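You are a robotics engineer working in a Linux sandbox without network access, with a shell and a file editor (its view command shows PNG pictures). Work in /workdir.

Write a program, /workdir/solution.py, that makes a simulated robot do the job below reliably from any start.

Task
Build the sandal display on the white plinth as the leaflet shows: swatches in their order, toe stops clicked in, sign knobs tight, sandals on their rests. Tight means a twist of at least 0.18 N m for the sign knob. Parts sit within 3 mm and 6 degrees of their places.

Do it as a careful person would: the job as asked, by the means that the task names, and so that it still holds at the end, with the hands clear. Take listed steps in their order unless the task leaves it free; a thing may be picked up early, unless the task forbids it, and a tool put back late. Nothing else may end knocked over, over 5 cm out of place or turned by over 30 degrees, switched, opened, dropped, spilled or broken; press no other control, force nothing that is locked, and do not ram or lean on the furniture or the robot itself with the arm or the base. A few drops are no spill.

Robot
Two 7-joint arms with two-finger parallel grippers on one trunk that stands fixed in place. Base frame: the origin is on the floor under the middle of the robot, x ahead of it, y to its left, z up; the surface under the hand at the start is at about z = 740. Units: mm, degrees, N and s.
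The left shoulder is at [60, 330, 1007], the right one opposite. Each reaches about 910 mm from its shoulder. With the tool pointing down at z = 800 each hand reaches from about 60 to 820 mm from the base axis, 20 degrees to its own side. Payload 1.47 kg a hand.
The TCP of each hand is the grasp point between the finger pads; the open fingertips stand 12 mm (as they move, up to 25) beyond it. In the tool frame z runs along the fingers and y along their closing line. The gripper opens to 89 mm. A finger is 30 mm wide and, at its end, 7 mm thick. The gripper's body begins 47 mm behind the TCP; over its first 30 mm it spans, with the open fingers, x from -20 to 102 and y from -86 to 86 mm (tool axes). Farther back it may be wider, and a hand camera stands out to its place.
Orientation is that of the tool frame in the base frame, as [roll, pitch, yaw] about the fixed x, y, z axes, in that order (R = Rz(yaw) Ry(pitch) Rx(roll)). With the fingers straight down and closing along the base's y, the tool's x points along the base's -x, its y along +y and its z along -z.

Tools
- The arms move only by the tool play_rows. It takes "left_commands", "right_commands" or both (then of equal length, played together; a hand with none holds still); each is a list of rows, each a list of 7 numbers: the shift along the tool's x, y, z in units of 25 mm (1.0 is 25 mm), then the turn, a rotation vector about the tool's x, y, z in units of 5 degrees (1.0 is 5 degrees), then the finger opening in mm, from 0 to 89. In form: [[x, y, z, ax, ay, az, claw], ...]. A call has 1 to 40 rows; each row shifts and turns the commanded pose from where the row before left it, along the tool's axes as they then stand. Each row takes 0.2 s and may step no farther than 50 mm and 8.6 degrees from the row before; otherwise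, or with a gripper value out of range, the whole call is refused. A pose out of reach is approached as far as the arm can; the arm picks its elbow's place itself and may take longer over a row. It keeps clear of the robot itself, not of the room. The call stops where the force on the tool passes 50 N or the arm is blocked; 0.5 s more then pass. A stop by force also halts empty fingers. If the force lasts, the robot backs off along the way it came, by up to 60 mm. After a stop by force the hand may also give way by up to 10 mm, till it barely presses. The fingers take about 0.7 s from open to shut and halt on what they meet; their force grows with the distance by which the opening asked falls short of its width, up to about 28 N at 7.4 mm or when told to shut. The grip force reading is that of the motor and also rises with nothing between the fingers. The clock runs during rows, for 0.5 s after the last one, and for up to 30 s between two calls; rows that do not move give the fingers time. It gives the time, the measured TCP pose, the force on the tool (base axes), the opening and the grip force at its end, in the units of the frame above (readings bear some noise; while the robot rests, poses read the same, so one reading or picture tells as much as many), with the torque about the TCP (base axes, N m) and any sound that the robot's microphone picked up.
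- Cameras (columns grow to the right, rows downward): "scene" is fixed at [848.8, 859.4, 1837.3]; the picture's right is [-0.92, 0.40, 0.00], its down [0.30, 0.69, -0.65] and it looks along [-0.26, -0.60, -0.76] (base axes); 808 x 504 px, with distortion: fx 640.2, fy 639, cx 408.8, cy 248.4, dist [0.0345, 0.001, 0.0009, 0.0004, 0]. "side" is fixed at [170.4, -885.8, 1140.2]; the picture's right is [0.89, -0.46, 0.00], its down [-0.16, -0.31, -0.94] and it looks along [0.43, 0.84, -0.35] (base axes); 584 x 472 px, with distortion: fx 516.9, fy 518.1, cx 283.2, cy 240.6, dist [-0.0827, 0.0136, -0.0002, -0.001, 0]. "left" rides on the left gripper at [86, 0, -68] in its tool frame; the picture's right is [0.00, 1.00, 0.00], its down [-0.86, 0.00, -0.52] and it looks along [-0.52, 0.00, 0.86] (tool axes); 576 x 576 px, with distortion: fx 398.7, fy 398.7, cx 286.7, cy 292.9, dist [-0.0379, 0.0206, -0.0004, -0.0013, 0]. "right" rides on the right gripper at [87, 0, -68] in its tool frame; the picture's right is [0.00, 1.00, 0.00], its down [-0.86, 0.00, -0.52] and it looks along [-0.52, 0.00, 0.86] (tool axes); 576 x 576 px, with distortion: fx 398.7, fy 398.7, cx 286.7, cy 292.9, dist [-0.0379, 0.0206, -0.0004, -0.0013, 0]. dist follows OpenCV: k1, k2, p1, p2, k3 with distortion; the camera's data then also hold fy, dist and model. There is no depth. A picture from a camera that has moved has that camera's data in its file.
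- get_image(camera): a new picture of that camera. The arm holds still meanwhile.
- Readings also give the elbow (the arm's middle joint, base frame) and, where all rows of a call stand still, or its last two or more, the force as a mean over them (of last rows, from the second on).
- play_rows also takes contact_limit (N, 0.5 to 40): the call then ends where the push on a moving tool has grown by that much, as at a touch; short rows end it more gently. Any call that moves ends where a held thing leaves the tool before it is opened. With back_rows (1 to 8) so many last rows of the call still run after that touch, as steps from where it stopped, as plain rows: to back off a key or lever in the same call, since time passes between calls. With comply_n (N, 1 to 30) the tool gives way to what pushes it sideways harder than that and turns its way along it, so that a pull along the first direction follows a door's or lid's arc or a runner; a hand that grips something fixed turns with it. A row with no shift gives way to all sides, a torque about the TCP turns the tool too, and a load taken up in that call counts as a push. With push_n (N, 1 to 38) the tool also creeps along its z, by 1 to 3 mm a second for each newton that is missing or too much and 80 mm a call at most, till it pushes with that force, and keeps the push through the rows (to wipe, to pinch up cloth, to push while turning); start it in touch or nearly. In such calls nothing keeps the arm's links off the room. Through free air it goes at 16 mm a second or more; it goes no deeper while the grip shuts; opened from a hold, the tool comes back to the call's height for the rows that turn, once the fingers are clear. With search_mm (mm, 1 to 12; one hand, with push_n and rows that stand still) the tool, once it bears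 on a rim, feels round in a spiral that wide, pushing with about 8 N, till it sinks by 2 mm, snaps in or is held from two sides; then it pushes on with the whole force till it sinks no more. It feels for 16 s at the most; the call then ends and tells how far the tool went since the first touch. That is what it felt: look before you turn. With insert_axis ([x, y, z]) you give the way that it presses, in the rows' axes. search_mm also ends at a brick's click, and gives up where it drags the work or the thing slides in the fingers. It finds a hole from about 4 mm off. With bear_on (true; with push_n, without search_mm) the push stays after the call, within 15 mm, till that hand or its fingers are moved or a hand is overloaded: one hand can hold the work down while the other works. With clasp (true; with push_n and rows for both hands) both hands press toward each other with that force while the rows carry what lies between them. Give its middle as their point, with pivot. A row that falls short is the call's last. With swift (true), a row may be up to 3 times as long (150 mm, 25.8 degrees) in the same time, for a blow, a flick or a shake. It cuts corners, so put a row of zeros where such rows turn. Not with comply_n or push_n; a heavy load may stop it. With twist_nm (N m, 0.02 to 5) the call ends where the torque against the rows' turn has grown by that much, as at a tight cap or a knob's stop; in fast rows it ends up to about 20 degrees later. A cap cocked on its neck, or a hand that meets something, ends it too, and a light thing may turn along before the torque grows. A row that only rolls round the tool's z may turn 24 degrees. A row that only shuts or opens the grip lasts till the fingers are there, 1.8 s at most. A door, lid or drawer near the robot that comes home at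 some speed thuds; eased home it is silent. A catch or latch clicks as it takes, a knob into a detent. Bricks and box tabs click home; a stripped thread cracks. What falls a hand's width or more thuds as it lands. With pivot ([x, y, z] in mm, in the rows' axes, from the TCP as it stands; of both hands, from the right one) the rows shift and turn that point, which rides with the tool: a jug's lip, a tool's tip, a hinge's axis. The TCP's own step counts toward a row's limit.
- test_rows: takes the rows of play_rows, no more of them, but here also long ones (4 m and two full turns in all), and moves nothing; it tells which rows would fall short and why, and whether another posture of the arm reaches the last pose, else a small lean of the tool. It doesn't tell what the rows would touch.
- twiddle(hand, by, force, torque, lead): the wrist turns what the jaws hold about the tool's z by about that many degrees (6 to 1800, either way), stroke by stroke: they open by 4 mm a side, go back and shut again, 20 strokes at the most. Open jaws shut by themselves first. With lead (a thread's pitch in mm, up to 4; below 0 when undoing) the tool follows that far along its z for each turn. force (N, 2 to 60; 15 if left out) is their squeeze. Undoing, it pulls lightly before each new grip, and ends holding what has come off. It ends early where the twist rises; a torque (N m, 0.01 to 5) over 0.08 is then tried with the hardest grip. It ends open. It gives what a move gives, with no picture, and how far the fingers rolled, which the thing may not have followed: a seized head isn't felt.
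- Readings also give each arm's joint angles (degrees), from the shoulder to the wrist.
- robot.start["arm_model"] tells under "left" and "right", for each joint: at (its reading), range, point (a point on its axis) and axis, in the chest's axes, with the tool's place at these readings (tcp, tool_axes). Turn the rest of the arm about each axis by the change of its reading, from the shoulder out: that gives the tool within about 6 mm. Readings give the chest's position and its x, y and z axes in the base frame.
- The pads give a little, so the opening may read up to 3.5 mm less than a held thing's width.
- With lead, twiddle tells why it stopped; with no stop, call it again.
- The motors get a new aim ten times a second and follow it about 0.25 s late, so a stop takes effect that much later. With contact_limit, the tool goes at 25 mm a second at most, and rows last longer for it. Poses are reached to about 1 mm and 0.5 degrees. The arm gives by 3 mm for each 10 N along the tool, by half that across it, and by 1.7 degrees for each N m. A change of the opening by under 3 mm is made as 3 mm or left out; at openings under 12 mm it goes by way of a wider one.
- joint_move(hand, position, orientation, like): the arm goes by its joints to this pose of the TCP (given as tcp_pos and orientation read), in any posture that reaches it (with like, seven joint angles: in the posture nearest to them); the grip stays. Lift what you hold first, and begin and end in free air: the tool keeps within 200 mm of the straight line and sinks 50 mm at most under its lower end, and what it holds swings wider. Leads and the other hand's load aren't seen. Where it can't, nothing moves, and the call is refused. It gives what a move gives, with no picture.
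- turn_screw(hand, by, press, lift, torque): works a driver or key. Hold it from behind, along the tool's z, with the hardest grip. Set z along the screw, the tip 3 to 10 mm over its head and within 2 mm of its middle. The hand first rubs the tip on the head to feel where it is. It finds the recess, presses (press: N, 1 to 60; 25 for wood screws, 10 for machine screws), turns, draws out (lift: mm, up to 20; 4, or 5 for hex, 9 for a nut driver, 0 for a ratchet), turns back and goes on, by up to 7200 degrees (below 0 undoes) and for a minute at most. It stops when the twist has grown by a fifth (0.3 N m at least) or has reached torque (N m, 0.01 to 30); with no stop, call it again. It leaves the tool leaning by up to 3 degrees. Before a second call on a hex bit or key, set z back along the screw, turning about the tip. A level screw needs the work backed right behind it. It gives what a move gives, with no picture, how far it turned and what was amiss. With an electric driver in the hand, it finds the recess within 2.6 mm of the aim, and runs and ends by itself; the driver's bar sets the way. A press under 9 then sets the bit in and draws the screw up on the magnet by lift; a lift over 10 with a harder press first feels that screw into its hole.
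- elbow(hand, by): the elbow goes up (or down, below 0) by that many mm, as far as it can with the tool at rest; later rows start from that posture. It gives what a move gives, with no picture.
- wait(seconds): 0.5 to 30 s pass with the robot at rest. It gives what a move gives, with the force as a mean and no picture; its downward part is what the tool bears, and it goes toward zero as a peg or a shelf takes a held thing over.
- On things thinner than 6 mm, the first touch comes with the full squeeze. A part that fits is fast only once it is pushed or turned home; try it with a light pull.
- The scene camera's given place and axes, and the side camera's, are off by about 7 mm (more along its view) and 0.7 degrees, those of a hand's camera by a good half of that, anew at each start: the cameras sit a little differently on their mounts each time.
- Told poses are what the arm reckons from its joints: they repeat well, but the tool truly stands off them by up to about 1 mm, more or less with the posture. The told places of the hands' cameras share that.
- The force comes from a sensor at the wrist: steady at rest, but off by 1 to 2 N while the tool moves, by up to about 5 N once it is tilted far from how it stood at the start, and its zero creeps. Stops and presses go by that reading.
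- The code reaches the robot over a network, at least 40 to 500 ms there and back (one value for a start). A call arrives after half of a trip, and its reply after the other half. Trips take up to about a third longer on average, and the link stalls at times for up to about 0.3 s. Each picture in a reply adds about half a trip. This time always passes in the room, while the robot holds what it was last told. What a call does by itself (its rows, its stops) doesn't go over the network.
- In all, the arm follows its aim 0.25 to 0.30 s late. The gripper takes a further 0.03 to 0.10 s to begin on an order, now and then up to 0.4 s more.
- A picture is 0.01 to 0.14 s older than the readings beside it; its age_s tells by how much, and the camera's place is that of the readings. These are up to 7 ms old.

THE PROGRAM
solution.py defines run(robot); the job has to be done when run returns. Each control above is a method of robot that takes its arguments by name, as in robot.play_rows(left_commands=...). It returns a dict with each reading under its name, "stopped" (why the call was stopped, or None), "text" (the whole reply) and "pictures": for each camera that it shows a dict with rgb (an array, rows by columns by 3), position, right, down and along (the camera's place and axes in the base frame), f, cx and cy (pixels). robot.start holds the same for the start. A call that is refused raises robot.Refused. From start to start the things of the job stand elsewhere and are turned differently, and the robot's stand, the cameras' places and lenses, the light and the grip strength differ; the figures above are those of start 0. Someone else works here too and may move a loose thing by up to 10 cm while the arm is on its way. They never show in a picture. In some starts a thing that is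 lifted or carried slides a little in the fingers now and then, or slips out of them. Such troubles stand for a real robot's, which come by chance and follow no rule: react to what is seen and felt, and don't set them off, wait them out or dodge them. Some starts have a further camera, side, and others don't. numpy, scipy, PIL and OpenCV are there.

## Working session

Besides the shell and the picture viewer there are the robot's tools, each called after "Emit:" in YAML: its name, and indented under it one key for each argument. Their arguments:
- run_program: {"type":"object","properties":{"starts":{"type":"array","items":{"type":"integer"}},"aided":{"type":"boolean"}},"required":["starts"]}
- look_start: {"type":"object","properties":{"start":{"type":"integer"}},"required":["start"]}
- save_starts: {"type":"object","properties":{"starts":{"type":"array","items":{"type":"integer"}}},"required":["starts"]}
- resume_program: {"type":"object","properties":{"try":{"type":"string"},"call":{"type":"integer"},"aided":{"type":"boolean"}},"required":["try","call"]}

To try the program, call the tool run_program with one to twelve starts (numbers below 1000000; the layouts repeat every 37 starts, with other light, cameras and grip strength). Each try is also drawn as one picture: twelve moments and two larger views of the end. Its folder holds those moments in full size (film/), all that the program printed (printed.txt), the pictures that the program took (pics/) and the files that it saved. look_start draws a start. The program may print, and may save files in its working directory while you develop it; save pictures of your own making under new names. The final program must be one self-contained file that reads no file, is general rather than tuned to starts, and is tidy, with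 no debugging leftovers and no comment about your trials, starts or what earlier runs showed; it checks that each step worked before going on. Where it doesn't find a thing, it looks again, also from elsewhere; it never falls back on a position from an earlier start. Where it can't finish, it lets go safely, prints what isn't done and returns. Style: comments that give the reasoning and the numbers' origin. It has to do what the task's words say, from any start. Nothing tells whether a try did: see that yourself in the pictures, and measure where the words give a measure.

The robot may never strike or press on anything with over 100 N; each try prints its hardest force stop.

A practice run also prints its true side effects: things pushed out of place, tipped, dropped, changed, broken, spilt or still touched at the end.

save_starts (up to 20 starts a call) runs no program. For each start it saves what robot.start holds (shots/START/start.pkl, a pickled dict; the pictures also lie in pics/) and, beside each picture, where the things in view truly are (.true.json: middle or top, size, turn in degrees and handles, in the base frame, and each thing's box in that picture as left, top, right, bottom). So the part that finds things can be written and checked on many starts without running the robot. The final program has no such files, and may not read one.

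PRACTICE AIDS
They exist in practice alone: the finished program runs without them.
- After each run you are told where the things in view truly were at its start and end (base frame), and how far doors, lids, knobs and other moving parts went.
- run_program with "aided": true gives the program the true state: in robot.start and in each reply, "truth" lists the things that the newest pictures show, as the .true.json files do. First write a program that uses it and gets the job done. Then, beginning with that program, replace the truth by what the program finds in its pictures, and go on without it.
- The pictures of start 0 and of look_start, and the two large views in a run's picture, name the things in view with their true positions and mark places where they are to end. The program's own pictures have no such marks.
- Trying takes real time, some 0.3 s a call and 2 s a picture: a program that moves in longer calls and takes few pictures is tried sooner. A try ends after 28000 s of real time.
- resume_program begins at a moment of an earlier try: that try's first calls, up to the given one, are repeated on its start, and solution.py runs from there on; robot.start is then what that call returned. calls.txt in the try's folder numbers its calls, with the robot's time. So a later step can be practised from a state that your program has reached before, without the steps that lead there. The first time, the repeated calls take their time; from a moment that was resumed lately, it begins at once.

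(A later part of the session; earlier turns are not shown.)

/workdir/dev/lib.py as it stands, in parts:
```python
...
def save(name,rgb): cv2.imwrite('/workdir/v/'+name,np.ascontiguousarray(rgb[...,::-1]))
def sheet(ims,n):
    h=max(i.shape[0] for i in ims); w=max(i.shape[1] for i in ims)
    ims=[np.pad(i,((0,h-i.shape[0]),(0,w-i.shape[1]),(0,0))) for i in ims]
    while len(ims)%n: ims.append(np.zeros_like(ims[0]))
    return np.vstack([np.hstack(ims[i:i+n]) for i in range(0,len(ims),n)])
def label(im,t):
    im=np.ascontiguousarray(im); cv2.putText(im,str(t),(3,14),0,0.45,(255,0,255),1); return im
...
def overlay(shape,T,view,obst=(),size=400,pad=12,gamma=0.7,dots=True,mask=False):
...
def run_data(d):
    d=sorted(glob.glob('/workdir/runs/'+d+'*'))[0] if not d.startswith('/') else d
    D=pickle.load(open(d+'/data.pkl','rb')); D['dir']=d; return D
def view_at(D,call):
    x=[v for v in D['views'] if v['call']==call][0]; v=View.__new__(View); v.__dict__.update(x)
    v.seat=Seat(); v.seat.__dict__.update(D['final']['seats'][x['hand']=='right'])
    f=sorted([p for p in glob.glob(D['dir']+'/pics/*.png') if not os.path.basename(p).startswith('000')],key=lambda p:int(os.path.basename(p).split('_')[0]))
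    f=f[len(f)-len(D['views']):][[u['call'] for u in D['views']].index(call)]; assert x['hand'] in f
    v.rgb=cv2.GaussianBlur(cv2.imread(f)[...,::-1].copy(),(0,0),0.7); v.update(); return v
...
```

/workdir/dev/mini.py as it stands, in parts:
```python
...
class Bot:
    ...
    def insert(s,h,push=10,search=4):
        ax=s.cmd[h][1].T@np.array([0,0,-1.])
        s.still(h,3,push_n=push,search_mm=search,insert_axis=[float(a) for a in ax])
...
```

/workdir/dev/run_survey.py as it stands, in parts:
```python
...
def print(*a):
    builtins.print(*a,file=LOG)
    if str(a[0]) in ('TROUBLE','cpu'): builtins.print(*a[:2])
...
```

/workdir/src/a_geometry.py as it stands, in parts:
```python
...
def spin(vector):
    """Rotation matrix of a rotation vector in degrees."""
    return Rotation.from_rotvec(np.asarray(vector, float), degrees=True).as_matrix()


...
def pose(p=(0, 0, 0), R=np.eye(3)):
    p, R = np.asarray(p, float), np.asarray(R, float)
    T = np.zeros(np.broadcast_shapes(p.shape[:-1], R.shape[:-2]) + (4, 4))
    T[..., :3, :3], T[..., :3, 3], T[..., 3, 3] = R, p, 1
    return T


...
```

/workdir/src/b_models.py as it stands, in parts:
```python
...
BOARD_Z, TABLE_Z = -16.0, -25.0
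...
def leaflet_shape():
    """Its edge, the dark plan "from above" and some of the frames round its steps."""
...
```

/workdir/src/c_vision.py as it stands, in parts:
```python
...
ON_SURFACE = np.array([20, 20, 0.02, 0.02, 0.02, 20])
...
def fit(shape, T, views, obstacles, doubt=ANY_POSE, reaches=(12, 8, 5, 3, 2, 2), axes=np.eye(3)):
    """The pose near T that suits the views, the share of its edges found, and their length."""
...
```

```bash
cd /workdir; cat runs/025_start160/log.txt | cut -c1-230 | head -220
```

```text
   0    0 ===== 0 finding the plinth and the parts, and reading the leaflet
  62   77     > elbow  ['right hand out of reach, approached as far as the arm can: row 1']
  72   86 kit [444.8  -4.8 764.6] -0.05 [764.8742857142856, 764.88] [array([ 0.8, -0.4,  0. ]), array([-0.8,  0.4, -0. ])]
  72   86 spot sign 0.82 (array([157.3, 304.9,  12.2]), 1.6, -0.1, '{err [-0.7 -0.1 -0.4] tilt 2/0 yaw -0/-90}')
  72   86 spot right sandal 0.73 (array([ -29.8, -220.3,   12.7]), 0.6, -0.5, '{err [ 0.3 -0.4 -0.7] tilt 1/0 yaw -0/-180}')
  72   86 spot left sandal 0.71 (array([-64.3, 215.3,  12.6]), 1.2, -8.8, '{err [ 0.3 -0.2 -0.7] tilt 1/0 yaw -9/171}')
  72   86 spot left shoe rest 0.63 (array([ -30.8, -325.3,   16.2]), 2.5, 0.0, '{err [ 0.7 -0.1  0. ] tilt 3/3 yaw 0/-180}')
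  72   86 spot right shoe rest 0.53 (array([-31.1, 324.8,  17.3]), 2.2, -0.2, '{err [1.  0.  1.1] tilt 2/3 yaw -0/-180}')
  72   86 spot red swatch 0.86 (array([ 202.9, -317.3,   -8.8]), 25.1, -40.2, '{err [-0.5 -0.3 -0.4] tilt 25/27 yaw -40/-174}')
  72   86 spot blue swatch 0.85 (array([ 187.4, -417.2,   -3.6]), 0.5, -48.8, '{err [-0.2 -0.2 -0.2] tilt 1/0 yaw -49/-156}')
  72   86 spot yellow swatch 0.81 (array([ 123.4, -426.2,   -3.9]), 0.8, -138.0, '{err [-0.2 -0.1 -0.4] tilt 1/0 yaw -138/11}')
  72   86 spot green swatch 0.77 (array([ 115.1, -254. ,   -3.1]), 0.7, -141.9, '{err [-0.4  0.1  0.4] tilt 1/0 yaw -142/73}')
  72   86 spot black swatch 0.72 (array([ 176.2, -259. ,   -3.3]), 0.5, 1.2, '{err [-0.2  0.1  0.1] tilt 0/0 yaw 1/0}')
  72   86 spot left sign knob 0.7 (array([-58.6, 450.6, -15. ]), 12.8, 91.8, '')
  72   86 spot ticket holder 0.7 (array([-142.8, -405. ,   -3. ]), 1.5, -0.3, '{err [-0.4  0.3 -0.2] tilt 1/0 yaw -0/-90}')
  72   86 spot right sign knob 0.5 (array([ -87. , -453.5,  -12.6]), 50.2, 42.3, '')
  75  119 leaflet [225.9  -2.9 -22.3] 0.3 0.45
  78  123 order [2 3 0 1 4] 0.61
  86  138 leaflet [227.7 -11.2 -22.6] -0.36 0.57
  89  143 order [0 1 2 3 4] 0.98
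  89  143 ===== 1 swatch 1 of 5
  98  154 examine blue swatch [('blue swatch', 0.9, 1), ('blue swatch', 0.88, 1)]
  98  154 doubles [276. 221.]
  98  154 located blue swatch (array([ 187.7, -417.4,   -3.6]), 0.7, -45.8, '{err [ 0.1 -0.4 -0.2] tilt 1/0 yaw -46/-156}')
  98  154 miss blue swatch 555.0 0.6 {err [ 0.1 -0.4 -0.2] tilt 1/0 yaw -46/-156}
  99  154 plan blue swatch right 1.8 grip 26 [ 0.  0. 38.] 0 open 42.0 headings 74 75 way True
 102  159 confirm blue swatch 0.83 235.56 [-0.1  0.3  0. ] [ 0.1 -0.2  0.1]
 105  164 gripped blue swatch 26.0 26 {err [-0.  -0.  -0.2] tilt 0/0 yaw 74/-156}
 109  169 in hand blue swatch  0.58 0.6 0.59 204 [-0.5  0.5 -0.2] 0.8 {err [-0.3  0.7 -0.4] tilt 0/0 yaw 75/-156} {err [ 0.1  0.1 -0.1] tilt 1/0 yaw 75/-156}
 114  175   touch 7.1 of 8.0 [ 0.  -0.1 -0.1]
 115  178     > play_rows stopped in row 4 (right hand): it sank and bears again, or is held from two sides; the commanded pose is now the measured one ['the right tool went since the first touch: [-1.3, 0.1, -6.7]']
 115  178   search 0.3 [-1.1 -0.2  0.3]
 115  178   seated 0.3 [-1.1 -0.2  0.3] [0.3 0.5 1.1]
 118  181 confirm blue swatch 0.76 142.83 [-0.5 -0.   0.2] [0.1 0.  0.2]
 118  181 miss blue swatch 0.6 0.1 {err [ 0.4 -0.5 -0.2] tilt 0/0 yaw 75/-156}
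 118  181 ===== 2 swatch 2 of 5
 124  188 examine red swatch [('red swatch', 0.85, 27), ('red swatch', 0.83, 27)]
 124  188 doubles [260. 205.]
 124  188 located red swatch (array([ 203.2, -317.4,   -8.7]), 27.3, -179.2, '{err [-0.3 -0.4 -0.3] tilt 27/27 yaw -179/-174}')
 124  188 miss red swatch 479.4 27.2 {err [-0.3 -0.4 -0.3] tilt 27/27 yaw -179/-174}
 125  188 plan red swatch right 4.7 grip 26 [-4.4  0.  37.6] 10 open 42.0 headings 17 8 way True
 129  196 confirm red swatch 0.76 227.93 [0.3 0.  0.1] [ 0.3 -0.4 -0.5]
 133  202 gripped red swatch 25.7 26 {err [-0.1 -0.5 -0.2] tilt 27/27 yaw 17/-174}
 137  207 in hand red swatch  0.77 0.5 0.78 198 [-0.3  0.5  0.3] -0.1 {err [-0.2  0.1 -0.3] tilt 0/2 yaw 15/-175} {err [-0.3 -0.5 -0.6] tilt 0/2 yaw 15/-175}
 142  213   touch 2.1 of 8.0 [0.5 0.2 0.1]
 143  215   seated 1.0 [0.4 0.7 1. ] [ 0.4 -0.2  0.4]
 146  218 confirm red swatch 0.77 138.15 [0.  0.2 0.1] [-0.  0. -0.]
 146  218 miss red swatch 0.2 0.0 {err [-0.1 -0.3 -0.3] tilt 0/0 yaw 15/-175}
 146  218 ===== 3 swatch 3 of 5
 153  225 examine green swatch [('green swatch', 0.78, 2), ('green swatch', 0.76, 2)]
 153  225 doubles [216. 159.]
 153  225 located green swatch (array([ 115.5, -254.5,   -3.2]), 1.6, -140.4, '{err [ 0.1 -0.4  0.3] tilt 2/0 yaw -140/73}')
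 153  225 miss green swatch 405.2 1.5 {err [ 0.1 -0.4  0.3] tilt 2/0 yaw -140/73}
 154  225 plan green swatch right 2.1 grip 26 [ 0.  0. 38.] 0 open 42.0 headings -5 0 way True
 157  230 confirm green swatch 0.75 234.82 [0.1 0.1 0.1] [-0.1 -0.1 -0.2]
 160  235 gripped green swatch 25.7 26 {err [ 0.2 -0.3  0.3] tilt 1/0 yaw -6/73}
 164  240 in hand green swatch  0.74 0.7 0.78 197 [-1.1  0.3  0.1] 0.3 {err [ 1.1 -0.   0.7] tilt 0/1 yaw 0/79} {err [-0.  -0.3  0.6] tilt 0/1 yaw 0/79}
 169  246   touch 6.7 of 8.0 [ 1.7  2.1 -2.4]
 170  263     > play_rows  ['the right tool went since the first touch: [0.5, 1.8, -0.1]']
 170  263   search 1.1 [1.1 1.7 1.1]
 170  263   seated 1.1 [1.1 1.7 1.1] [-3.5 -7.6 11.4]
 173  267 confirm green swatch 0.78 140.18 [-0.7  0.   0.5] [ 0.  -0.1 -0. ]
 173  267 miss green swatch 0.9 0.1 {err [ 0.2 -0.4  0.2] tilt 0/0 yaw -0/83}
 173  267 ===== 4 swatch 4 of 5
 180  274 examine black swatch [('black swatch', 0.85, 0), ('black swatch', 0.84, 0), ('right sign knob', 0.52, 1)]
 180  274 doubles [253. 197.]
 180  274 located black swatch (array([ 176.5, -259.7,   -3.3]), 0.3, 0.8, '{err [ 0.  -0.6  0.1] tilt 0/0 yaw 1/0}')
 180  274 miss black swatch 459.7 0.2 {err [ 0.  -0.6  0.1] tilt 0/0 yaw 1/0}
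 181  274 plan black swatch right 1.8 grip 26 [ 0.  0. 38.] 0 open 42.0 headings -29 -30 way True
 184  279 confirm black swatch 0.8 234.39 [ 0.2  0.2 -0.1] [ 0.2 -0.  -0. ]
 186  283 gripped black swatch 25.7 26 {err [ 0.2 -0.5  0.1] tilt 0/0 yaw -29/0}
 190  288 in hand black swatch  0.69 0.4 0.69 200 [0.1 0.3 0.2] 0.1 {err [ 0.1 -0.2 -0.5] tilt 0/1 yaw -30/0} {err [-0.  -0.5 -0.7] tilt 0/1 yaw -30/0}
 193  292   touch 1.9 of 8.0 [ 0.4  0.3 -0.5]
 194  294   seated 0.4 [-0.5  0.1  0.4] [0.3 0.  0.1]
 197  296 confirm black swatch 0.78 135.95 [-0.6 -0.2  0.3] [ 0.1 -0.2 -0.2]
 197  296 miss black swatch 0.8 0.2 {err [ 0.2 -0.6  0.1] tilt 0/0 yaw -30/-1}
 197  296 ===== 5 swatch 5 of 5
 205  308 examine yellow swatch [('yellow swatch', 0.65, 1), ('yellow swatch', 0.64, 1)]
 205  308 doubles [176. 129.]
 205  308 located yellow swatch (array([ 123.5, -426. ,   -3.4]), 1.0, -135.1, '{err [-0.1  0.1  0. ] tilt 1/0 yaw -135/11}')
 205  308 miss yellow swatch 602.1 1.0 {err [-0.1  0.1  0. ] tilt 1/0 yaw -135/11}
 206  308 plan yellow swatch right 5.9 grip 26 [ 4.4  0.  37.6] 10 open 42.0 headings -15 -19 way True
 209  313 confirm yellow swatch 0.67 236.11 [ 0.2 -0.4 -0. ] [ 0.2 -0.1  0.2]
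 215  321 gripped yellow swatch 25.7 26 {err [ 0.1 -0.4  0. ] tilt 1/0 yaw -15/11}
 219  328 in hand yellow swatch  0.6 0.4 0.73 182 [ 1.   0.3 -1.1] -2.1 {err [-0.2  0.3 -0.6] tilt 0/1 yaw -30/-3} {err [ 0.6 -0.5  0.4] tilt 2/1 yaw -30/-3}
 224  334   touch 1.9 of 8.0 [ 0.2 -0.1 -0.6]
 225  336   seated 0.0 [ 0.4 -0.2  0. ] [ 0.1 -0.2 -0.5]
 228  338 confirm yellow swatch 0.73 132.61 [ 0.1 -0.2 -0.1] [ 0.1 -0.  -0.1]
 228  338 miss yellow swatch 0.3 0.1 {err [ 0.  -0.6 -0.2] tilt 0/0 yaw -30/-4}
 228  338 ===== 6 ticket holder
 234  346 examine ticket holder [('ticket holder', 0.75, 1), ('ticket holder', 0.74, 2), ('ticket holder', 0.24, 91), ('ticket holder', 0.23, 103), ('black swatch', 0.38, 99), ('black swatch', 0.33, 30), ('right sign knob', 0.28, 
 234  346 doubles [479.  93. 262. 100.]
 234  346 located ticket holder (array([-142.7, -405.6,   -2.9]), 1.9, 0.4, '{err [-0.3 -0.3 -0.1] tilt 2/0 yaw 0/-90}')
 234  346 miss ticket holder 291.6 2.0 {err [-0.3 -0.3 -0.1] tilt 2/0 yaw 0/-90}
 235  346 plan ticket holder right 6.9 grip 50 [ 7.8  0.  38.4] 20 open 66.0 headings -9 14 way True
 239  353 confirm ticket holder 0.62 719.05 [-0.1 -0.  -0.1] [0.8 0.5 0.9]
 243  360 gripped ticket holder 50.0 50 {err [-0.3 -0.5 -0.3] tilt 1/0 yaw 1/-90}
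 247  363 in hand ticket holder  0.46 0.4 0.51 729 [-1.4  0.   0.5] -1.4 {err [-0.5 -0.2 -0.3] tilt 1/1 yaw 0/-90} {err [-2.  -0.3 -0.3] tilt 2/1 yaw 0/-90}
 252  370   touch 2.2 of 8.0 [ 0.1 -0.1 -0.8]
 253  371   seated 0.4 [ 0.2 -0.3  0.4] [0.  0.1 0.2]
 256  374 confirm ticket holder 0.7 562.11 [-0.  -0.9  0. ] [ 0.6 -0.  -0.9]
 256  374 miss ticket holder 1.0 1.1 {err [-0.3  0.  -0.2] tilt 1/0 yaw -1/-90}
 256  374 ===== 7 ticket
 256  374 miss ticket 522.0 4.2 {err [-0.9 -0.7 -0.2] tilt 4/4 yaw -0/-90}
 259  377 plan ticket left 7.3 grip 2 [ 0.  12.3 47.3] 30 open 18.0 headings -122 -128 way True
 262  380 confirm ticket 0.59 154.24 [0.2 0.  0. ] [0.  0.9 0.2]
 265  385 gripped ticket 1.5 2 {err [-0.4 -0.7 -0.2] tilt 5/4 yaw 0/-90}
 269  391 in hand ticket  0.36 0.5 0.35 56 [-0.8  0.4 -1.2] -1.0 {err [ 0.3 -1.6 -1.2] tilt 2/2 yaw -1/-91} {err [-0.1 -0.3 -0.6] tilt 2/2 yaw -1/-91}
 269  391 confirm ticket holder 0.58 154.36 [-0.4  0.2  0. ] [-0.  -0.   0.6]
 274  397   touch 5.2 of 11.0 [-0.6  0.5 -0.1]
 275  399   seated -0.5 [ 0.6 -0.1 -0.5] [-0.7  0.6  0.5]
 279  402 confirm ticket 0.69 253.8 [ 0.5  0.  -0. ] [-0.   1.6 -0.3]
 279  402 miss ticket 1.1 1.6 {err [ 0.4 -1.  -0.2] tilt 2/3 yaw -1/-91}
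 279  402 ===== 8 left post
 279  402 miss short post 360.8 0.0 {err [1.2 0.2 0.1] tilt 0/0 yaw -0/90}
 280  402 plan short post left 3.8 grip 16 [-17.7   0.   57. ] 30 open 32.0 headings -121 -131 way True
 283  408 confirm short post 0.79 296.44 [ 0.1  0.3 -0. ] [-0.4 -0.4 -0. ]
 286  413 gripped short post 16.0 16 {err [0.9 0.7 0.1] tilt 1/0 yaw -90/90}
 290  418 in hand short post  0.69 0.2 0.69 243 [ 0.4  0.1 -0.7] -0.2 {err [ 1.1  0.1 -0.6] tilt 0/1 yaw -90/90} {err [1.  0.  0.3] tilt 0/1 yaw -90/90}
 292  422   touch 17.0 of 22.5 [-0.6  0.5 -0.4]
 293  424   seated -0.1 [ 0.3 -0.2 -0.1] [-1.   0.6  0.1]
 296  426 confirm short post 0.7 298.9 [0.  0.1 0. ] [0.1 0.2 0.2]
 296  426 miss short post 0.2 0.3 {err [0.  0.2 0.2] tilt 0/0 yaw -90/90}
 296  426 ===== 9 right post
 296  426 miss long post 360.8 0.0 {err [-0.5  0.2  0.1] tilt 0/0 yaw -0/90}
 297  426 plan long post left 7.5 grip 16 [-20.8   0.   85.6] 55 open 32.0 headings -133 -168 way True
 300  431 confirm long post 0.6 351.91 [ 0.7 -0.5 -0.1] [-0.8 -0.3 -1.8]
 304  437 gripped long post 16.0 16 {err [-0.2  0.3 -0. ] tilt 1/0 yaw -92/90}
 308  442 in hand long post  0.73 0.3 0.75 277 [-0.1  0.3 -1.6] -1.9 {err [ 1.   1.  -0.3] tilt 0/0 yaw -90/89} {err [0.7 2.4 0.5] tilt 2/0 yaw -90/89}
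 312  447   touch 16.0 of 22.5 [-0.5  0.6 -0.6]
 313  448   seated -0.6 [ 1.1  0.3 -0.6] [-1.7  1.   2.9]
 316  451 confirm long post 0.66 358.84 [ 0.2 -0.5 -0.1] [-0.6 -0.3 -1. ]
 316  451 miss long post 0.2 1.2 {err [-0.3  0.2  0. ] tilt 1/0 yaw -91/90}
 316  451 ===== 10 left shoe rest
 322  458 examine left shoe rest [('left shoe rest', 0.56, 9), ('left shoe rest', 0.58, 3), ('left shoe rest', 0.36, 4), ('left shoe rest', 0.27, 22), ('left shoe rest', 0.23, 172)]
 322  458 located left shoe rest (array([-31.2, 324.6,  16.4]), 3.4, 0.1, '{err [ 1.8 -0.2  0.2] tilt 3/4 yaw 0/-180}')
 322  458 miss left shoe rest 280.9 1.5 {err [ 1.8 -0.2  0.2] tilt 3/4 yaw 0/-180}
 323  458 plan left shoe rest left 1.3 grip 54 [ 7.   0.  38.4] 0 open 70.0 headings 0 0 way True
 326  464 confirm left shoe rest 0.76 1277.48 [0.  0.3 0.1] [ 0.3 -0.2 -0.1]
 331  471 gripped left shoe rest 54.1 54 {err [1.8 0.  0.3] tilt 4/4 yaw -0/-180}
 335  475 in hand left shoe rest  0.62 0.4 0.66 1074 [ 0.1 -0.2 -1.4] -1.0 {err [ 0.9 -1.4  0.3] tilt 0/0 yaw 0/180} {err [ 1.  -1.1  1.8] tilt 1/0 yaw 0/180}
 337  479   touch 12.5 of 18 [-0.3  0.6 -1. ]
 338  480   seated 0.5 [-0.   0.   0.5] [ 0.  -0.1  0.3]
 341  483 confirm left shoe rest 0.77 1208.3 [-1.1 -0.8 -0. ] [-0.1  0.3  0.1]
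 341  483 miss left shoe rest 1.3 0.3 {err [ 1.5 -0.5  0.9] tilt 5/5 yaw 0/-180}
 341  483 ===== 11 right shoe rest
 349  492 examine right shoe rest [('right shoe rest', 0.68, 3), ('right shoe rest', 0.66, 3), ('right shoe rest', 0.24, 169), ('right shoe rest', 0.22, 9)]
 349  492 located right shoe rest (array([ -30.9, -325.2,   15.9]), 3.5, 0.1, '{err [ 0.6  0.  -0.3] tilt 3/4 yaw 0/-180}')
 349  492 miss right shoe rest 289.4 1.5 {err [ 0.6  0.  -0.3] tilt 3/4 yaw 0/-180}
 350  492 plan right shoe rest right 1.0 grip 54 [ 7.   0.  38.4] 0 open 70.0 headings 0 0 way True
 354  498 confirm right shoe rest 0.72 1269.45 [ 0.4 -0.4  0.2] [-0.2  0.1 -0.1]
 360  507 gripped right shoe rest 54.1 54 {err [ 1.  -0.3  0. ] tilt 3/4 yaw -0/-180}
 364  511 in hand right shoe rest  0.56 0.5 0.57 1242 [ 0.   0.3 -1.7] -1.2 {err [ 1.4  0.1 -0.6] tilt 0/1 yaw 0/-179} {err [ 1.5 -0.2  1.1] tilt 2/1 yaw 0/-179}
 369  518   touch 11.8 of 18 [-0.3 -0.1 -1.4]
 370  519   seated -0.3 [ 0.3 -0.3 -0.3] [-0.3 -0.1 -0.3]
 373  522 confirm right shoe rest 0.64 1190.25 [-1.3 -1.  -0.5] [-0.4  0.6  0. ]
 373  522 miss right shoe rest 1.5 0.7 {err [ 2.4 -0.7  0.5] tilt 4/5 yaw -0/-180}
 373  522 ===== 12 left toe stop
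 373  522 miss left toe stop 376.1 4.7 
 376  526 plan left toe stop left 4.2 grip 12.7 [ 0.   0.  32.4] 0 open 28.7 headings 75 79 way True
 379  529 confirm left toe stop 0.67 152.68 [-0.1 -0.  -0.1] [-0.9  0.2 -0. ]
 381  533 gripped left toe stop 12.8 12.7 
 385  538 in hand left toe stop  0.37 0.7 0.49 99 [ 0.3 -0.1 -1.7] -2.7  
 385  538 confirm left shoe rest 0.88 779.75 [-0.1  0.1  0.1] [ 0.7 -0.2  0.4]
 390  545   touch -1.0 of 5.7 [-0.2  0.5  0. ]
 390  545   seated -1.0 [ 0.7  0.2 -0.9] [-0.2  0.5  0. ]
 393  548 confirm left toe stop 0.2 154.5 [-0.3  0.2 -0.1] [-0.1 -0.1 -0.1]
 399  553 examine left toe stop [('left toe stop', 0.52, 4)]
 399  553 located left toe stop (array([-129.5,   48.9,   58.4]), 4.2, -3.6, '')
 399  553 miss left toe stop 2.4 1.1 
 416  582     > play_rows  ['heard: snap']
 416  582   press [23.6 24.9] [array([ 0.6, -0.6, -8. ]), array([-0.6,  1.6,  1.3])] 1 0.0
 425  595 confirm left shoe rest 0.86 776.42 [-0.1  0.3  0.1] [ 0.  -0.3 -0.2]
 425  595 askew 0.21 {err [ 1.1 -0.4  0.9] tilt 5/5 yaw 0/-180}
 425  595 ===== 13 right toe stop
 425  595 miss right toe stop 379.2 4.5 
 428  600 plan right toe stop right 4.5 grip 12.7 [ 0.   0.  32.4] 0 open 28.7 headings -30 -34 way True
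 431  602 confirm right toe stop 0.61 157.16 [ 0.6 -0.3 -0.3] [0.1 0.4 0.1]
 435  609 gripped right toe stop 12.8 12.7 
 439  614 in hand right toe stop  0.33 0.1 0.34 106 [ 0.3  0.1 -0.2] 0.1  
 439  614 confirm right shoe rest 0.76 894.61 [-0.1 -0.3 -0. ] [-0.5 -0.2  0. ]
 444  620   touch 0.1 of 5.7 [-1.  -0.2 -0.2]
 444  620   seated 0.1 [-0.4  1.3  0.1] [-1.  -0.2 -0.2]
 447  623 confirm right toe stop 0.22 156.74 [ 0.1 -0.2 -0.1] [ 0.2 -0.1  0.1]
 453  628 examine right toe stop [('right toe stop', 0.43, 5)]
 453  628 located right toe stop (array([-130.4,  -51.1,   88.3]), 4.6, 4.7, '')
 453  628 miss right toe stop 2.7 1.3 
 469  658     > play_rows  ['heard: snap']
 469  658   press [24.6 27.6] [array([ 0.5, -0.9, -6.4]), array([0.4, 1. , 0.7])] 1 0.0
 481  678 confirm right shoe rest 0.83 818.11 [-0.4  0.4 -0.2] [ 0.1  0.3 -0.1]
 481  678 askew -0.0 {err [ 1.9 -0.4  0.3] tilt 4/5 yaw -0/-180}
 481  678 ===== 14 left sign pole
 481  678 miss left sign pole 299.2 0.0 {err [1.2 0.1 0.1] tilt 0/0 yaw -0/90}
 485  684 plan left sign pole left 6.7 grip 12 [ 12.7   0.  132. ] 30 open 28.0 headings 65 63 way True
 489  690 confirm left sign pole 0.71 834.34 [ 0.2 -0.4  0. ] [-0.2 -0.1  0. ]
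 492  694 gripped left sign pole 12.1 12 {err [1.3 0.1 0.1] tilt 0/0 yaw 90/90}
 496  698 in hand left sign pole  0.71 0.1 0.78 613 [-1.4 -0.1 -0.2] 1.7 {err [ 0.4  0.1 -0.2] tilt 0/0 yaw 90/90} {err [ 0.3 -1.1  0.7] tilt 1/0 yaw 90/90}
 501  705   touch 22.0 of 27 [ 0.2  0.9 -0.4]
 502  707   seated -0.0 [ 0.7 -0.1 -0. ] [0.  0.1 0. ]
 505  710 confirm left sign pole 0.7 842.72 [ 0.2 -0.2  0. ] [-0.1 -0.2  0.3]
 505  710 miss left sign pole 0.1 0.3 {err [ 0.4 -0.  -0. ] tilt 0/0 yaw 90/90}
 505  710 ===== 15 right sign pole
 505  710 miss right sign pole 299.2 0.0 {err [-0.5  0.1  0. ] tilt 0/0 yaw -0/90}
 508  714 plan right sign pole right 6.9 grip 12 [-12.7   0.  132. ] 30 open 28.0 headings -120 -106 way True
 512  720 confirm right sign pole 0.55 264.28 [ 1.6 -0.   0. ] [ 0.1 -0.5  0. ]
 515  726 gripped right sign pole 12.1 12 {err [ 0.3 -0.   0. ] tilt 0/0 yaw -90/90}
 519  729 in hand right sign pole  0.46 0.2 0.47 374 [-0.3 -0.2  0.5] 0.0 {err [-1.2  0.3 -0.7] tilt 0/0 yaw -90/90} {err [-1.   0.3 -1.3] tilt 0/0 yaw -90/90}
 524  736   touch 21.2 of 27 [-0.3 -0.2 -1.3]
 525  738   seated 0.1 [-0.1 -0.   0.1] [-0.4 -0.4 -0.8]
 528  741 confirm right sign pole 0.59 253.18 [ 0.3  0.3 -0. ] [ 0.2 -0.2 -0.4]
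 528  741 miss right sign pole 0.0 0.5 {err [-0.7  0.  -0.1] tilt 0/0 yaw -90/90}
 528  741 ===== 16 sign
 538  755 examine sign [('sign', 0.77, 0), ('sign', 0.75, 0), ('sign', 0.55, 0)]
 538  755 doubles [489. 464.]
 538  755 located sign (array([157.7, 304.2,  11.6]), 0.1, 0.0, '{err [-0.3 -0.8 -1. ] tilt 0/0 yaw 0/-90}')
 538  755 miss sign 340.1 0.1 {err [-0.3 -0.8 -1. ] tilt 0/0 yaw 0/-90}
 539  755 plan sign left 0.2 grip 14 [ 0.   0.  57.4] 0 open 30.0 headings 90 90 way True
 542  758 confirm sign 0.87 1122.74 [ 0.  -0.1  0.1] [-0.1  0.4  0. ]
 545  764 gripped sign 13.9 14 {err [-0.1 -0.8 -0.8] tilt 0/0 yaw 0/-90}
 549  769 in hand sign  0.94 0.4 0.95 738 [ 0.  -0.3 -0.5] 0.2 {err [ 1.  -2.4 -0.8] tilt 0/1 yaw -0/-90} {err [ 0.7 -2.3 -0.3] tilt 0/1 yaw -0/-90}
```

```bash
cd /workdir; tail -n +221 runs/025_start160/log.txt | cut -c1-200 | grep -v "stroke "; for n in 151 164; do grep -E "leaflet|order" runs/025_start$n/log.txt | cut -c1-150| head -8; done; grep -hE " leaflet \[| order " runs/025_start{149,150,153,157,158,161}/log.txt
```

```text
 551  773   touch 70.1 of 70.5 [-0.5  0.3  0.1]
 556  778   peck [1.3 0.  0. ] 63.7
 557  783   seated 0.3 [ 1.6 -0.3  0.3] [-0.5 -0.1  3. ]
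 560  786 confirm sign 0.92 1083.44 [0.1 0.1 0.2] [0.1 1.6 0.1]
 560  786 miss sign 0.9 1.6 {err [-0.7 -1.  -0.9] tilt 2/0 yaw 0/-90}
 560  786 ===== 17 left sign knob
 566  793 examine left sign knob [('left sign knob', 0.54, 13), ('ticket holder', 0.16, 84), ('black swatch', 0.45, 4), ('left sign knob', 0.52, 12)]
 566  793 located left sign knob (array([-58. , 450.4, -14.4]), 12.6, -90.1, '')
 566  793 miss left sign knob 445.9 12.8 
 567  793 plan left sign knob left 0.3 grip 27 [ 0.   0.  38.2] 0 open 43.0 headings 103 105 way True
 570  799 confirm left sign knob 0.54 271.43 [-0.   0.3 -0.1] [-0.2 -0.  -0. ]
 574  805 gripped left sign knob 27.5 27 
 578  809 in hand left sign knob  0.53 0.2 0.53 274 [-1.3 -0.1  0.8] -0.2  
 583  815   touch -0.7 of 0.0 [-0.6  0.3  0.1]
 583  815   seated -0.7 [ 0.   0.4 -0.7] [-0.6  0.3  0.1]
 586  818 confirm left sign knob 0.51 270.41 [-0.1  0.5 -0.2] [-0.3 -0.  -0.1]
 586  818 miss left sign knob 326.2 1.7 
 587  818 plan left sign knob left 0.0 grip 27 [ 0.   0.  35.2] 0 open 43.0 headings 105 105 way True
 590  820 confirm left sign knob 0.51 275.36 [ 0.   0.1 -0. ] [-0.1  0.  -0.1]
 592  824 gripped left sign knob 27.5 27 
 596  829 in hand left sign knob  0.68 0.3 0.73 250 [-1.5  0.1  0.9] -0.6  
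 596  829 confirm sign 0.66 400.96 [ 1.3 -0.1 -0. ] [ 0.  -1.3  0.1]
 601  835   touch 7.9 of 8.5 [-0.4  0.3  0.3]
 606  841   peck [1.3 0.  0. ] 7.8
 611  846   peck [0.4 1.2 0. ] 7.8
 616  852   peck [-1.1  0.8  0. ] 2.6
 617  853   seated -0.2 [-0.8  0.5 -0.2] [-1.   0.6  4.2]
 620  856 confirm left sign knob 0.66 278.48 [-1.2  0.5 -0.3] [-0.1 -0.4  0.1]
 620  856 miss left sign knob 1.4 0.4 
 624  858 confirm left sign knob 0.7 283.56 [-0.5  0.1 -0. ] [-0. -0. -0.]
 670  987     > play_rows stopped in row 31 (left hand): the torque grew by the amount asked; the commanded pose is now the measured one []
 681 1002   ease 285 [11, 12, 12, 12, 13, 15, 16, 24, 21, 26, 33]
 684 1006 ===== 18 right sign knob
 692 1016 examine right sign knob [('right sign knob', 0.2, 58), ('ticket holder', 0.19, 92), ('ticket holder', 0.16, 89), ('black swatch', 0.38, 11), ('right sign knob', 0.46, 88)]
 692 1016 located right sign knob (array([ -85.1, -450.1,  -10.8]), 88.2, 88.8, '')
 692 1016 miss right sign knob 456.3 88.1 
 693 1016 plan right sign knob right 6.3 grip 27 [-20.7   0.   27.5] 55 open 43.0 headings -57 -68 way True
 696 1022 confirm right sign knob 0.46 272.36 [-0.1  0.   0.4] [0.3 0.  0.3]
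 699 1027 gripped right sign knob 27.5 27 
 705 1036 in hand right sign knob  0.32 0.6 0.45 279 [ 1.   0.3 -0. ] -3.1  
 705 1036 confirm sign 0.74 284.99 [-2.1  0.1 -0. ] [ 0.  -0.2 -0.2]
 707 1040   touch 3.5 of 8.5 [ 0.2  0.5 -0.9]
 708 1041   seated 1.2 [ 0.4 -0.1  1.2] [ 0.3  0.3 -0.7]
 711 1044 confirm right sign knob 0.56 271.55 [ 0.5 -0.3  0.3] [ 0.2  0.3 -0. ]
 711 1044 miss right sign knob 0.7 0.4 
 716 1052 confirm right sign knob 0.7 286.6 [-0.1 -0.  -0.1] [-0. -0. -0.]
 768 1191     > play_rows stopped in row 30 (right hand): the torque grew by the amount asked; the commanded pose is now the measured one []
 779 1207   ease 285 [5, 7, 7, 14, 13, 17, 16, 18, 17, 27, 25]
 782 1211 ===== 19 left sandal
 791 1221 examine left sandal [('left sandal', 0.73, 1), ('left sandal', 0.71, 1)]
 791 1221 located left sandal (array([-64.1, 215.6,  12.2]), 1.0, -8.7, '{err [ 0.4  0.1 -1.1] tilt 1/0 yaw -9/171}')
 791 1221 miss left sandal 201.8 18.1 {err [ 0.4  0.1 -1.1] tilt 1/0 yaw -9/171}
 792 1221 plan left sandal left 3.2 grip 51 [33.   3.  29.6] 0 open 67.0 headings -12 7 way True
 796 1227 confirm left sandal 0.52 1483.01 [-0.7 -0.6  0.9] [-0.6  0.6 -0.1]
 801 1235 gripped left sandal 50.0 51 {err [-0.1 -0.2 -0.1] tilt 1/0 yaw -9/171}
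 805 1239 in hand left sandal  0.09 0.3 0.3 893 [ 1.6 -0.3  5. ] -4.5 {err [-0.  -1.2 -1.7] tilt 15/16 yaw -0/180} {err [ 2.6 -0.9 -6.2] tilt 11/16 yaw 0/180}
 805 1239 confirm left shoe rest 0.0 0.0 [0. 0. 0.] [0. 0. 0.]
 810 1246   touch -1.8 of 0.0 [-0.4  0.2  0.3]
 810 1246   seated -1.8 [ 0.   0.7 -1.8] [-0.4  0.2  0.3]
 813 1248 confirm left sandal 0.55 1478.25 [ 0.4  1.1 -0.3] [0.5 0.8 1. ]
 813 1248 miss left sandal 1.1 1.4 {err [-0.  -2.   0.3] tilt 15/15 yaw 1/-180}
 813 1248 ===== 20 right sandal
 822 1261 examine right sandal [('right sandal', 0.72, 1), ('right sandal', 0.26, 23)]
 822 1261 located right sandal (array([ -29.6, -220.8,   12.9]), 1.3, -0.3, '{err [ 0.4 -0.8 -0.5] tilt 1/0 yaw -0/-180}')
 822 1261 miss right sandal 214.5 15.4 {err [ 0.4 -0.8 -0.5] tilt 1/0 yaw -0/-180}
 823 1261 plan right sandal right 2.4 grip 51 [33.  -3.  29.6] 0 open 67.0 headings 7 -5 way True
 827 1266 confirm right sandal 0.54 1468.4 [ 0.1 -0.   0.2] [-0.1  0.  -0.2]
 829 1270 gripped right sandal 50.0 51 {err [ 0.5 -0.7 -0.3] tilt 1/0 yaw -0/-180}
 833 1274 in hand right sandal  0.21 0.2 0.32 749 [-0.3  0.2  3.5] -2.8 {err [ 0.9  1.3 -0.1] tilt 15/16 yaw 0/-180} {err [ 1.3  1.1 -3.7] tilt 12/16 yaw -0/-180}
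 833 1274 confirm right shoe rest 0.0 0.0 [0. 0. 0.] [0. 0. 0.]
 838 1280   touch -0.1 of 0.0 [ 0.7  0.8 -1.2]
 838 1280   seated -0.1 [ 0.1 -0.2 -0.1] [ 0.7  0.8 -1.2]
 841 1283 confirm right sandal 0.51 1446.58 [-0.2 -1.5  0.2] [-1.3  0.5 -1. ]
 841 1283 miss right sandal 0.8 1.7 {err [ 0.5  1.1 -0.2] tilt 14/15 yaw -1/-179}
   0    0 ===== 0 finding the plinth and the parts, and reading the leaflet
  80  137 leaflet [243.  -77.7 -25.8] -0.77 0.38
  83  141 order [1 3 2 0 4] 0.57
  89  150 leaflet [245.3 -46.6 -26. ] 0.68 0.36
  94  162 leaflet [245.9 -45.9 -26.7] 0.84 0.38
  97  168 order [2 3 1 0 4] 0.6
    self.order = self.read_leaflet()
  File "solution.py", line 1547, in read_leaflet
   0    0 ===== 0 finding the plinth and the parts, and reading the leaflet
  76  140 leaflet [240.1 -59.8 -23.5] -4.12 0.54
  79  144 order [4 1 2 0 3] 0.49
  85  156 leaflet [240.9 -61.  -24.3] -3.89 0.6
  88  161 order [0 1 4 2 3] 0.82
  95  173 leaflet [240.8 -61.  -24.1] -3.82 0.57
  98  179 order [0 3 2 4 1] 0.56
    self.order = self.read_leaflet()
  79  135 leaflet [255.6  23.6 -22. ] 1.59 0.77
  82  139 order [0 1 2 3 4] 0.98
  82  139 leaflet [252.7  40.1 -22.5] -2.53 0.71
  85  142 order [0 1 2 3 4] 0.97
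  81  140 leaflet [244.2  24.2 -22.8] 4.88 0.69
  84  144 order [0 1 2 3 4] 0.98
  82  142 leaflet [251.1 -75.5 -22.3] 1.38 0.67
  85  145 order [0 1 2 3 4] 0.98
  77  139 leaflet [226.8  -8.7 -22.3] -2.81 0.69
  80  142 order [0 1 2 3 4] 0.99
  80  158 leaflet [237.   88.9 -21.5] -7.42 0.8
  83  162 order [0 1 2 3 4] 0.97
```

```bash
cd /workdir; cat > /tmp/a.py <<'E'
import sys; sys.path.insert(0,'/workdir/dev')
from lib import *
ims=[]
for r in ('025_start151','025_start164'):
    D=run_data(r)
    for x in D['views'][18:]:
        v=view_at(D,x['call']); ims.append(label(cv2.resize(v.rgb,(384,384),interpolation=cv2.INTER_AREA),(r,x['call'],x['hand'])))
save('a.png',sheet(ims,4))
E
python /tmp/a.py
```

```text
(no output)
```

View /workdir/v/a.png

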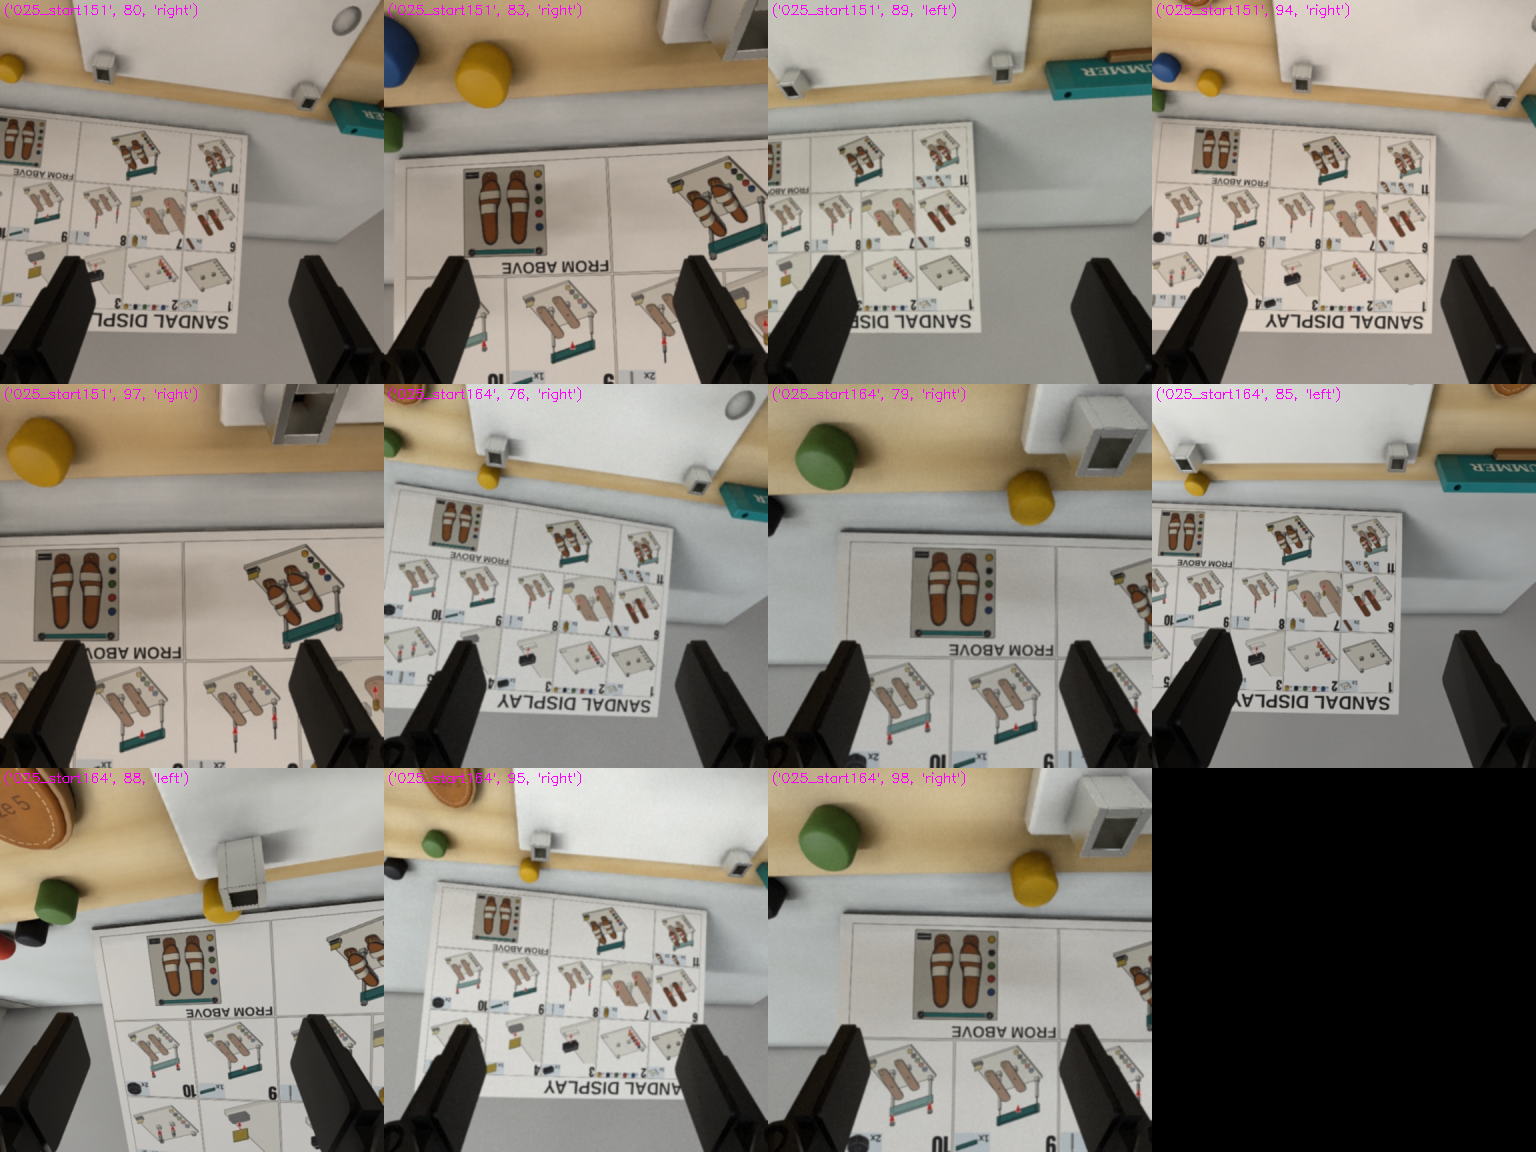

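```bash
cd /workdir; cat > /tmp/a.py <<'E'
import sys; sys.path.insert(0,'/workdir/dev')
from lib import *
ims=[]; shape=leaflet_shape()
for r in ('025_start151','025_start164','025_start160','025_start149'):
    D=run_data(r); kit=D['final']['kit']
    calls=[x['call'] for x in D['views'][18:20]]
    v,c=[view_at(D,k) for k in calls]
    starts=[kit@pose((x,y,TABLE_Z),spin(Z*yaw)) for x in (235,260,285) for y in range(-100,121,20) for yaw in (-7,0,7)]
    rough=sorted((fit(shape,T,[v],(),ON_SURFACE,(12,7,3)) for T in starts),key=lambda r:-r[1])
    T,share,_=max((fit(shape,T,[v],(),(9,9,2,1,2,5),(6,4,3,2,2)) for T,_,_ in rough[:6]),key=lambda r:r[1])
    ims+=[label(overlay(shape,T,v,size=400),share),overlay(shape,T,c,size=400)]
save('a.png',sheet(ims,4))
E
python /tmp/a.py
```

```text
(no output)
```

View /workdir/v/a.png

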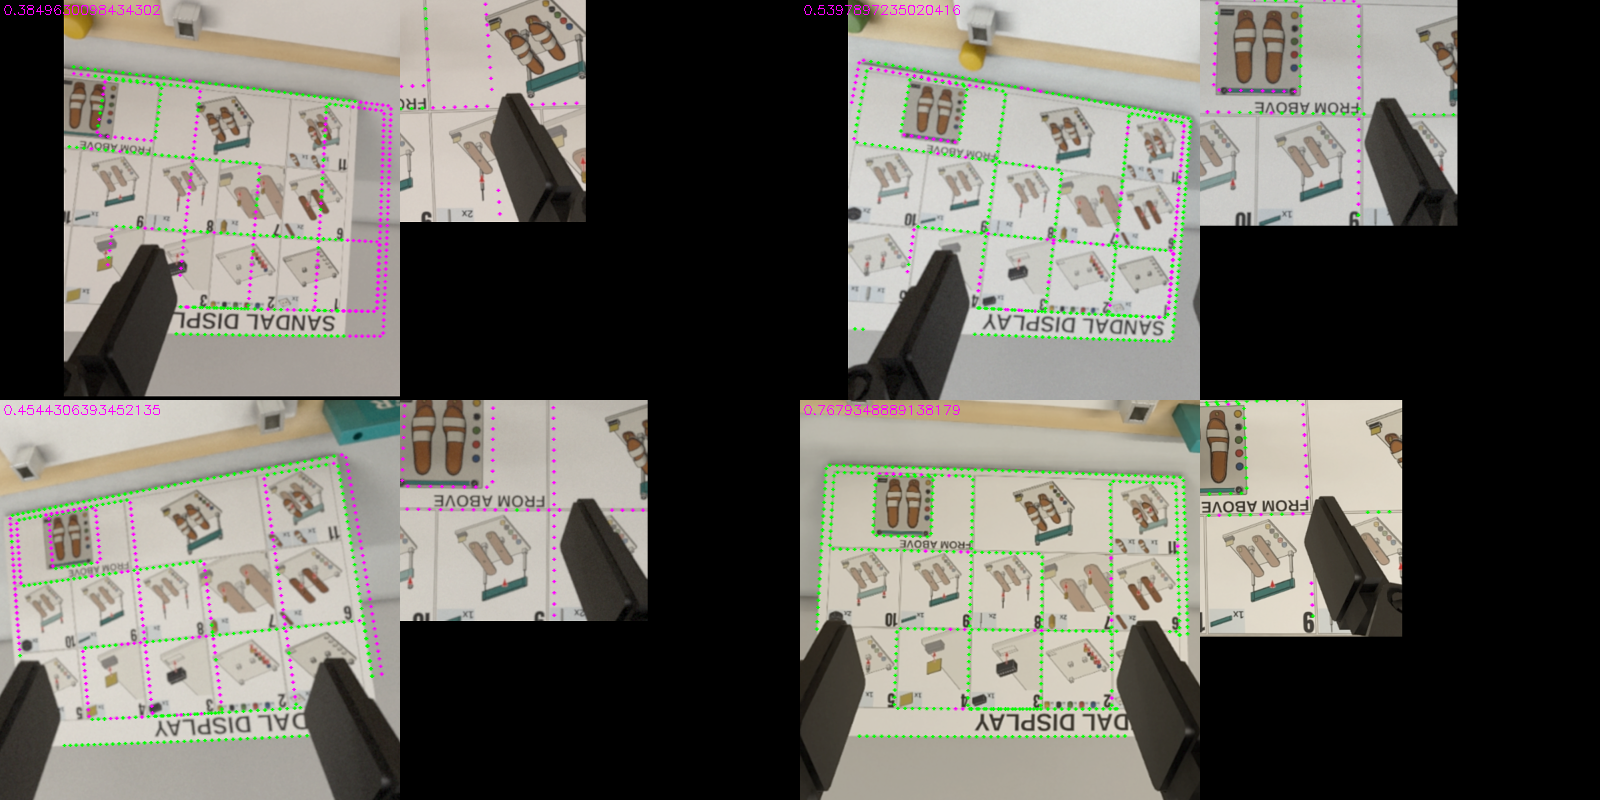

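```bash
cd /workdir; ls runs/025_start160/film; python -c "
import cv2; im=cv2.imread('runs/025_start160/film.png'); print(im.shape)"
```

```text
00_0s.png
01_39s.png
02_80s.png
03_149s.png
04_211s.png
05_310s.png
06_431s.png
07_593s.png
08_810s.png
09_951s.png
10_1112s.png
11_1288s.png
(1000, 1280, 3)
```

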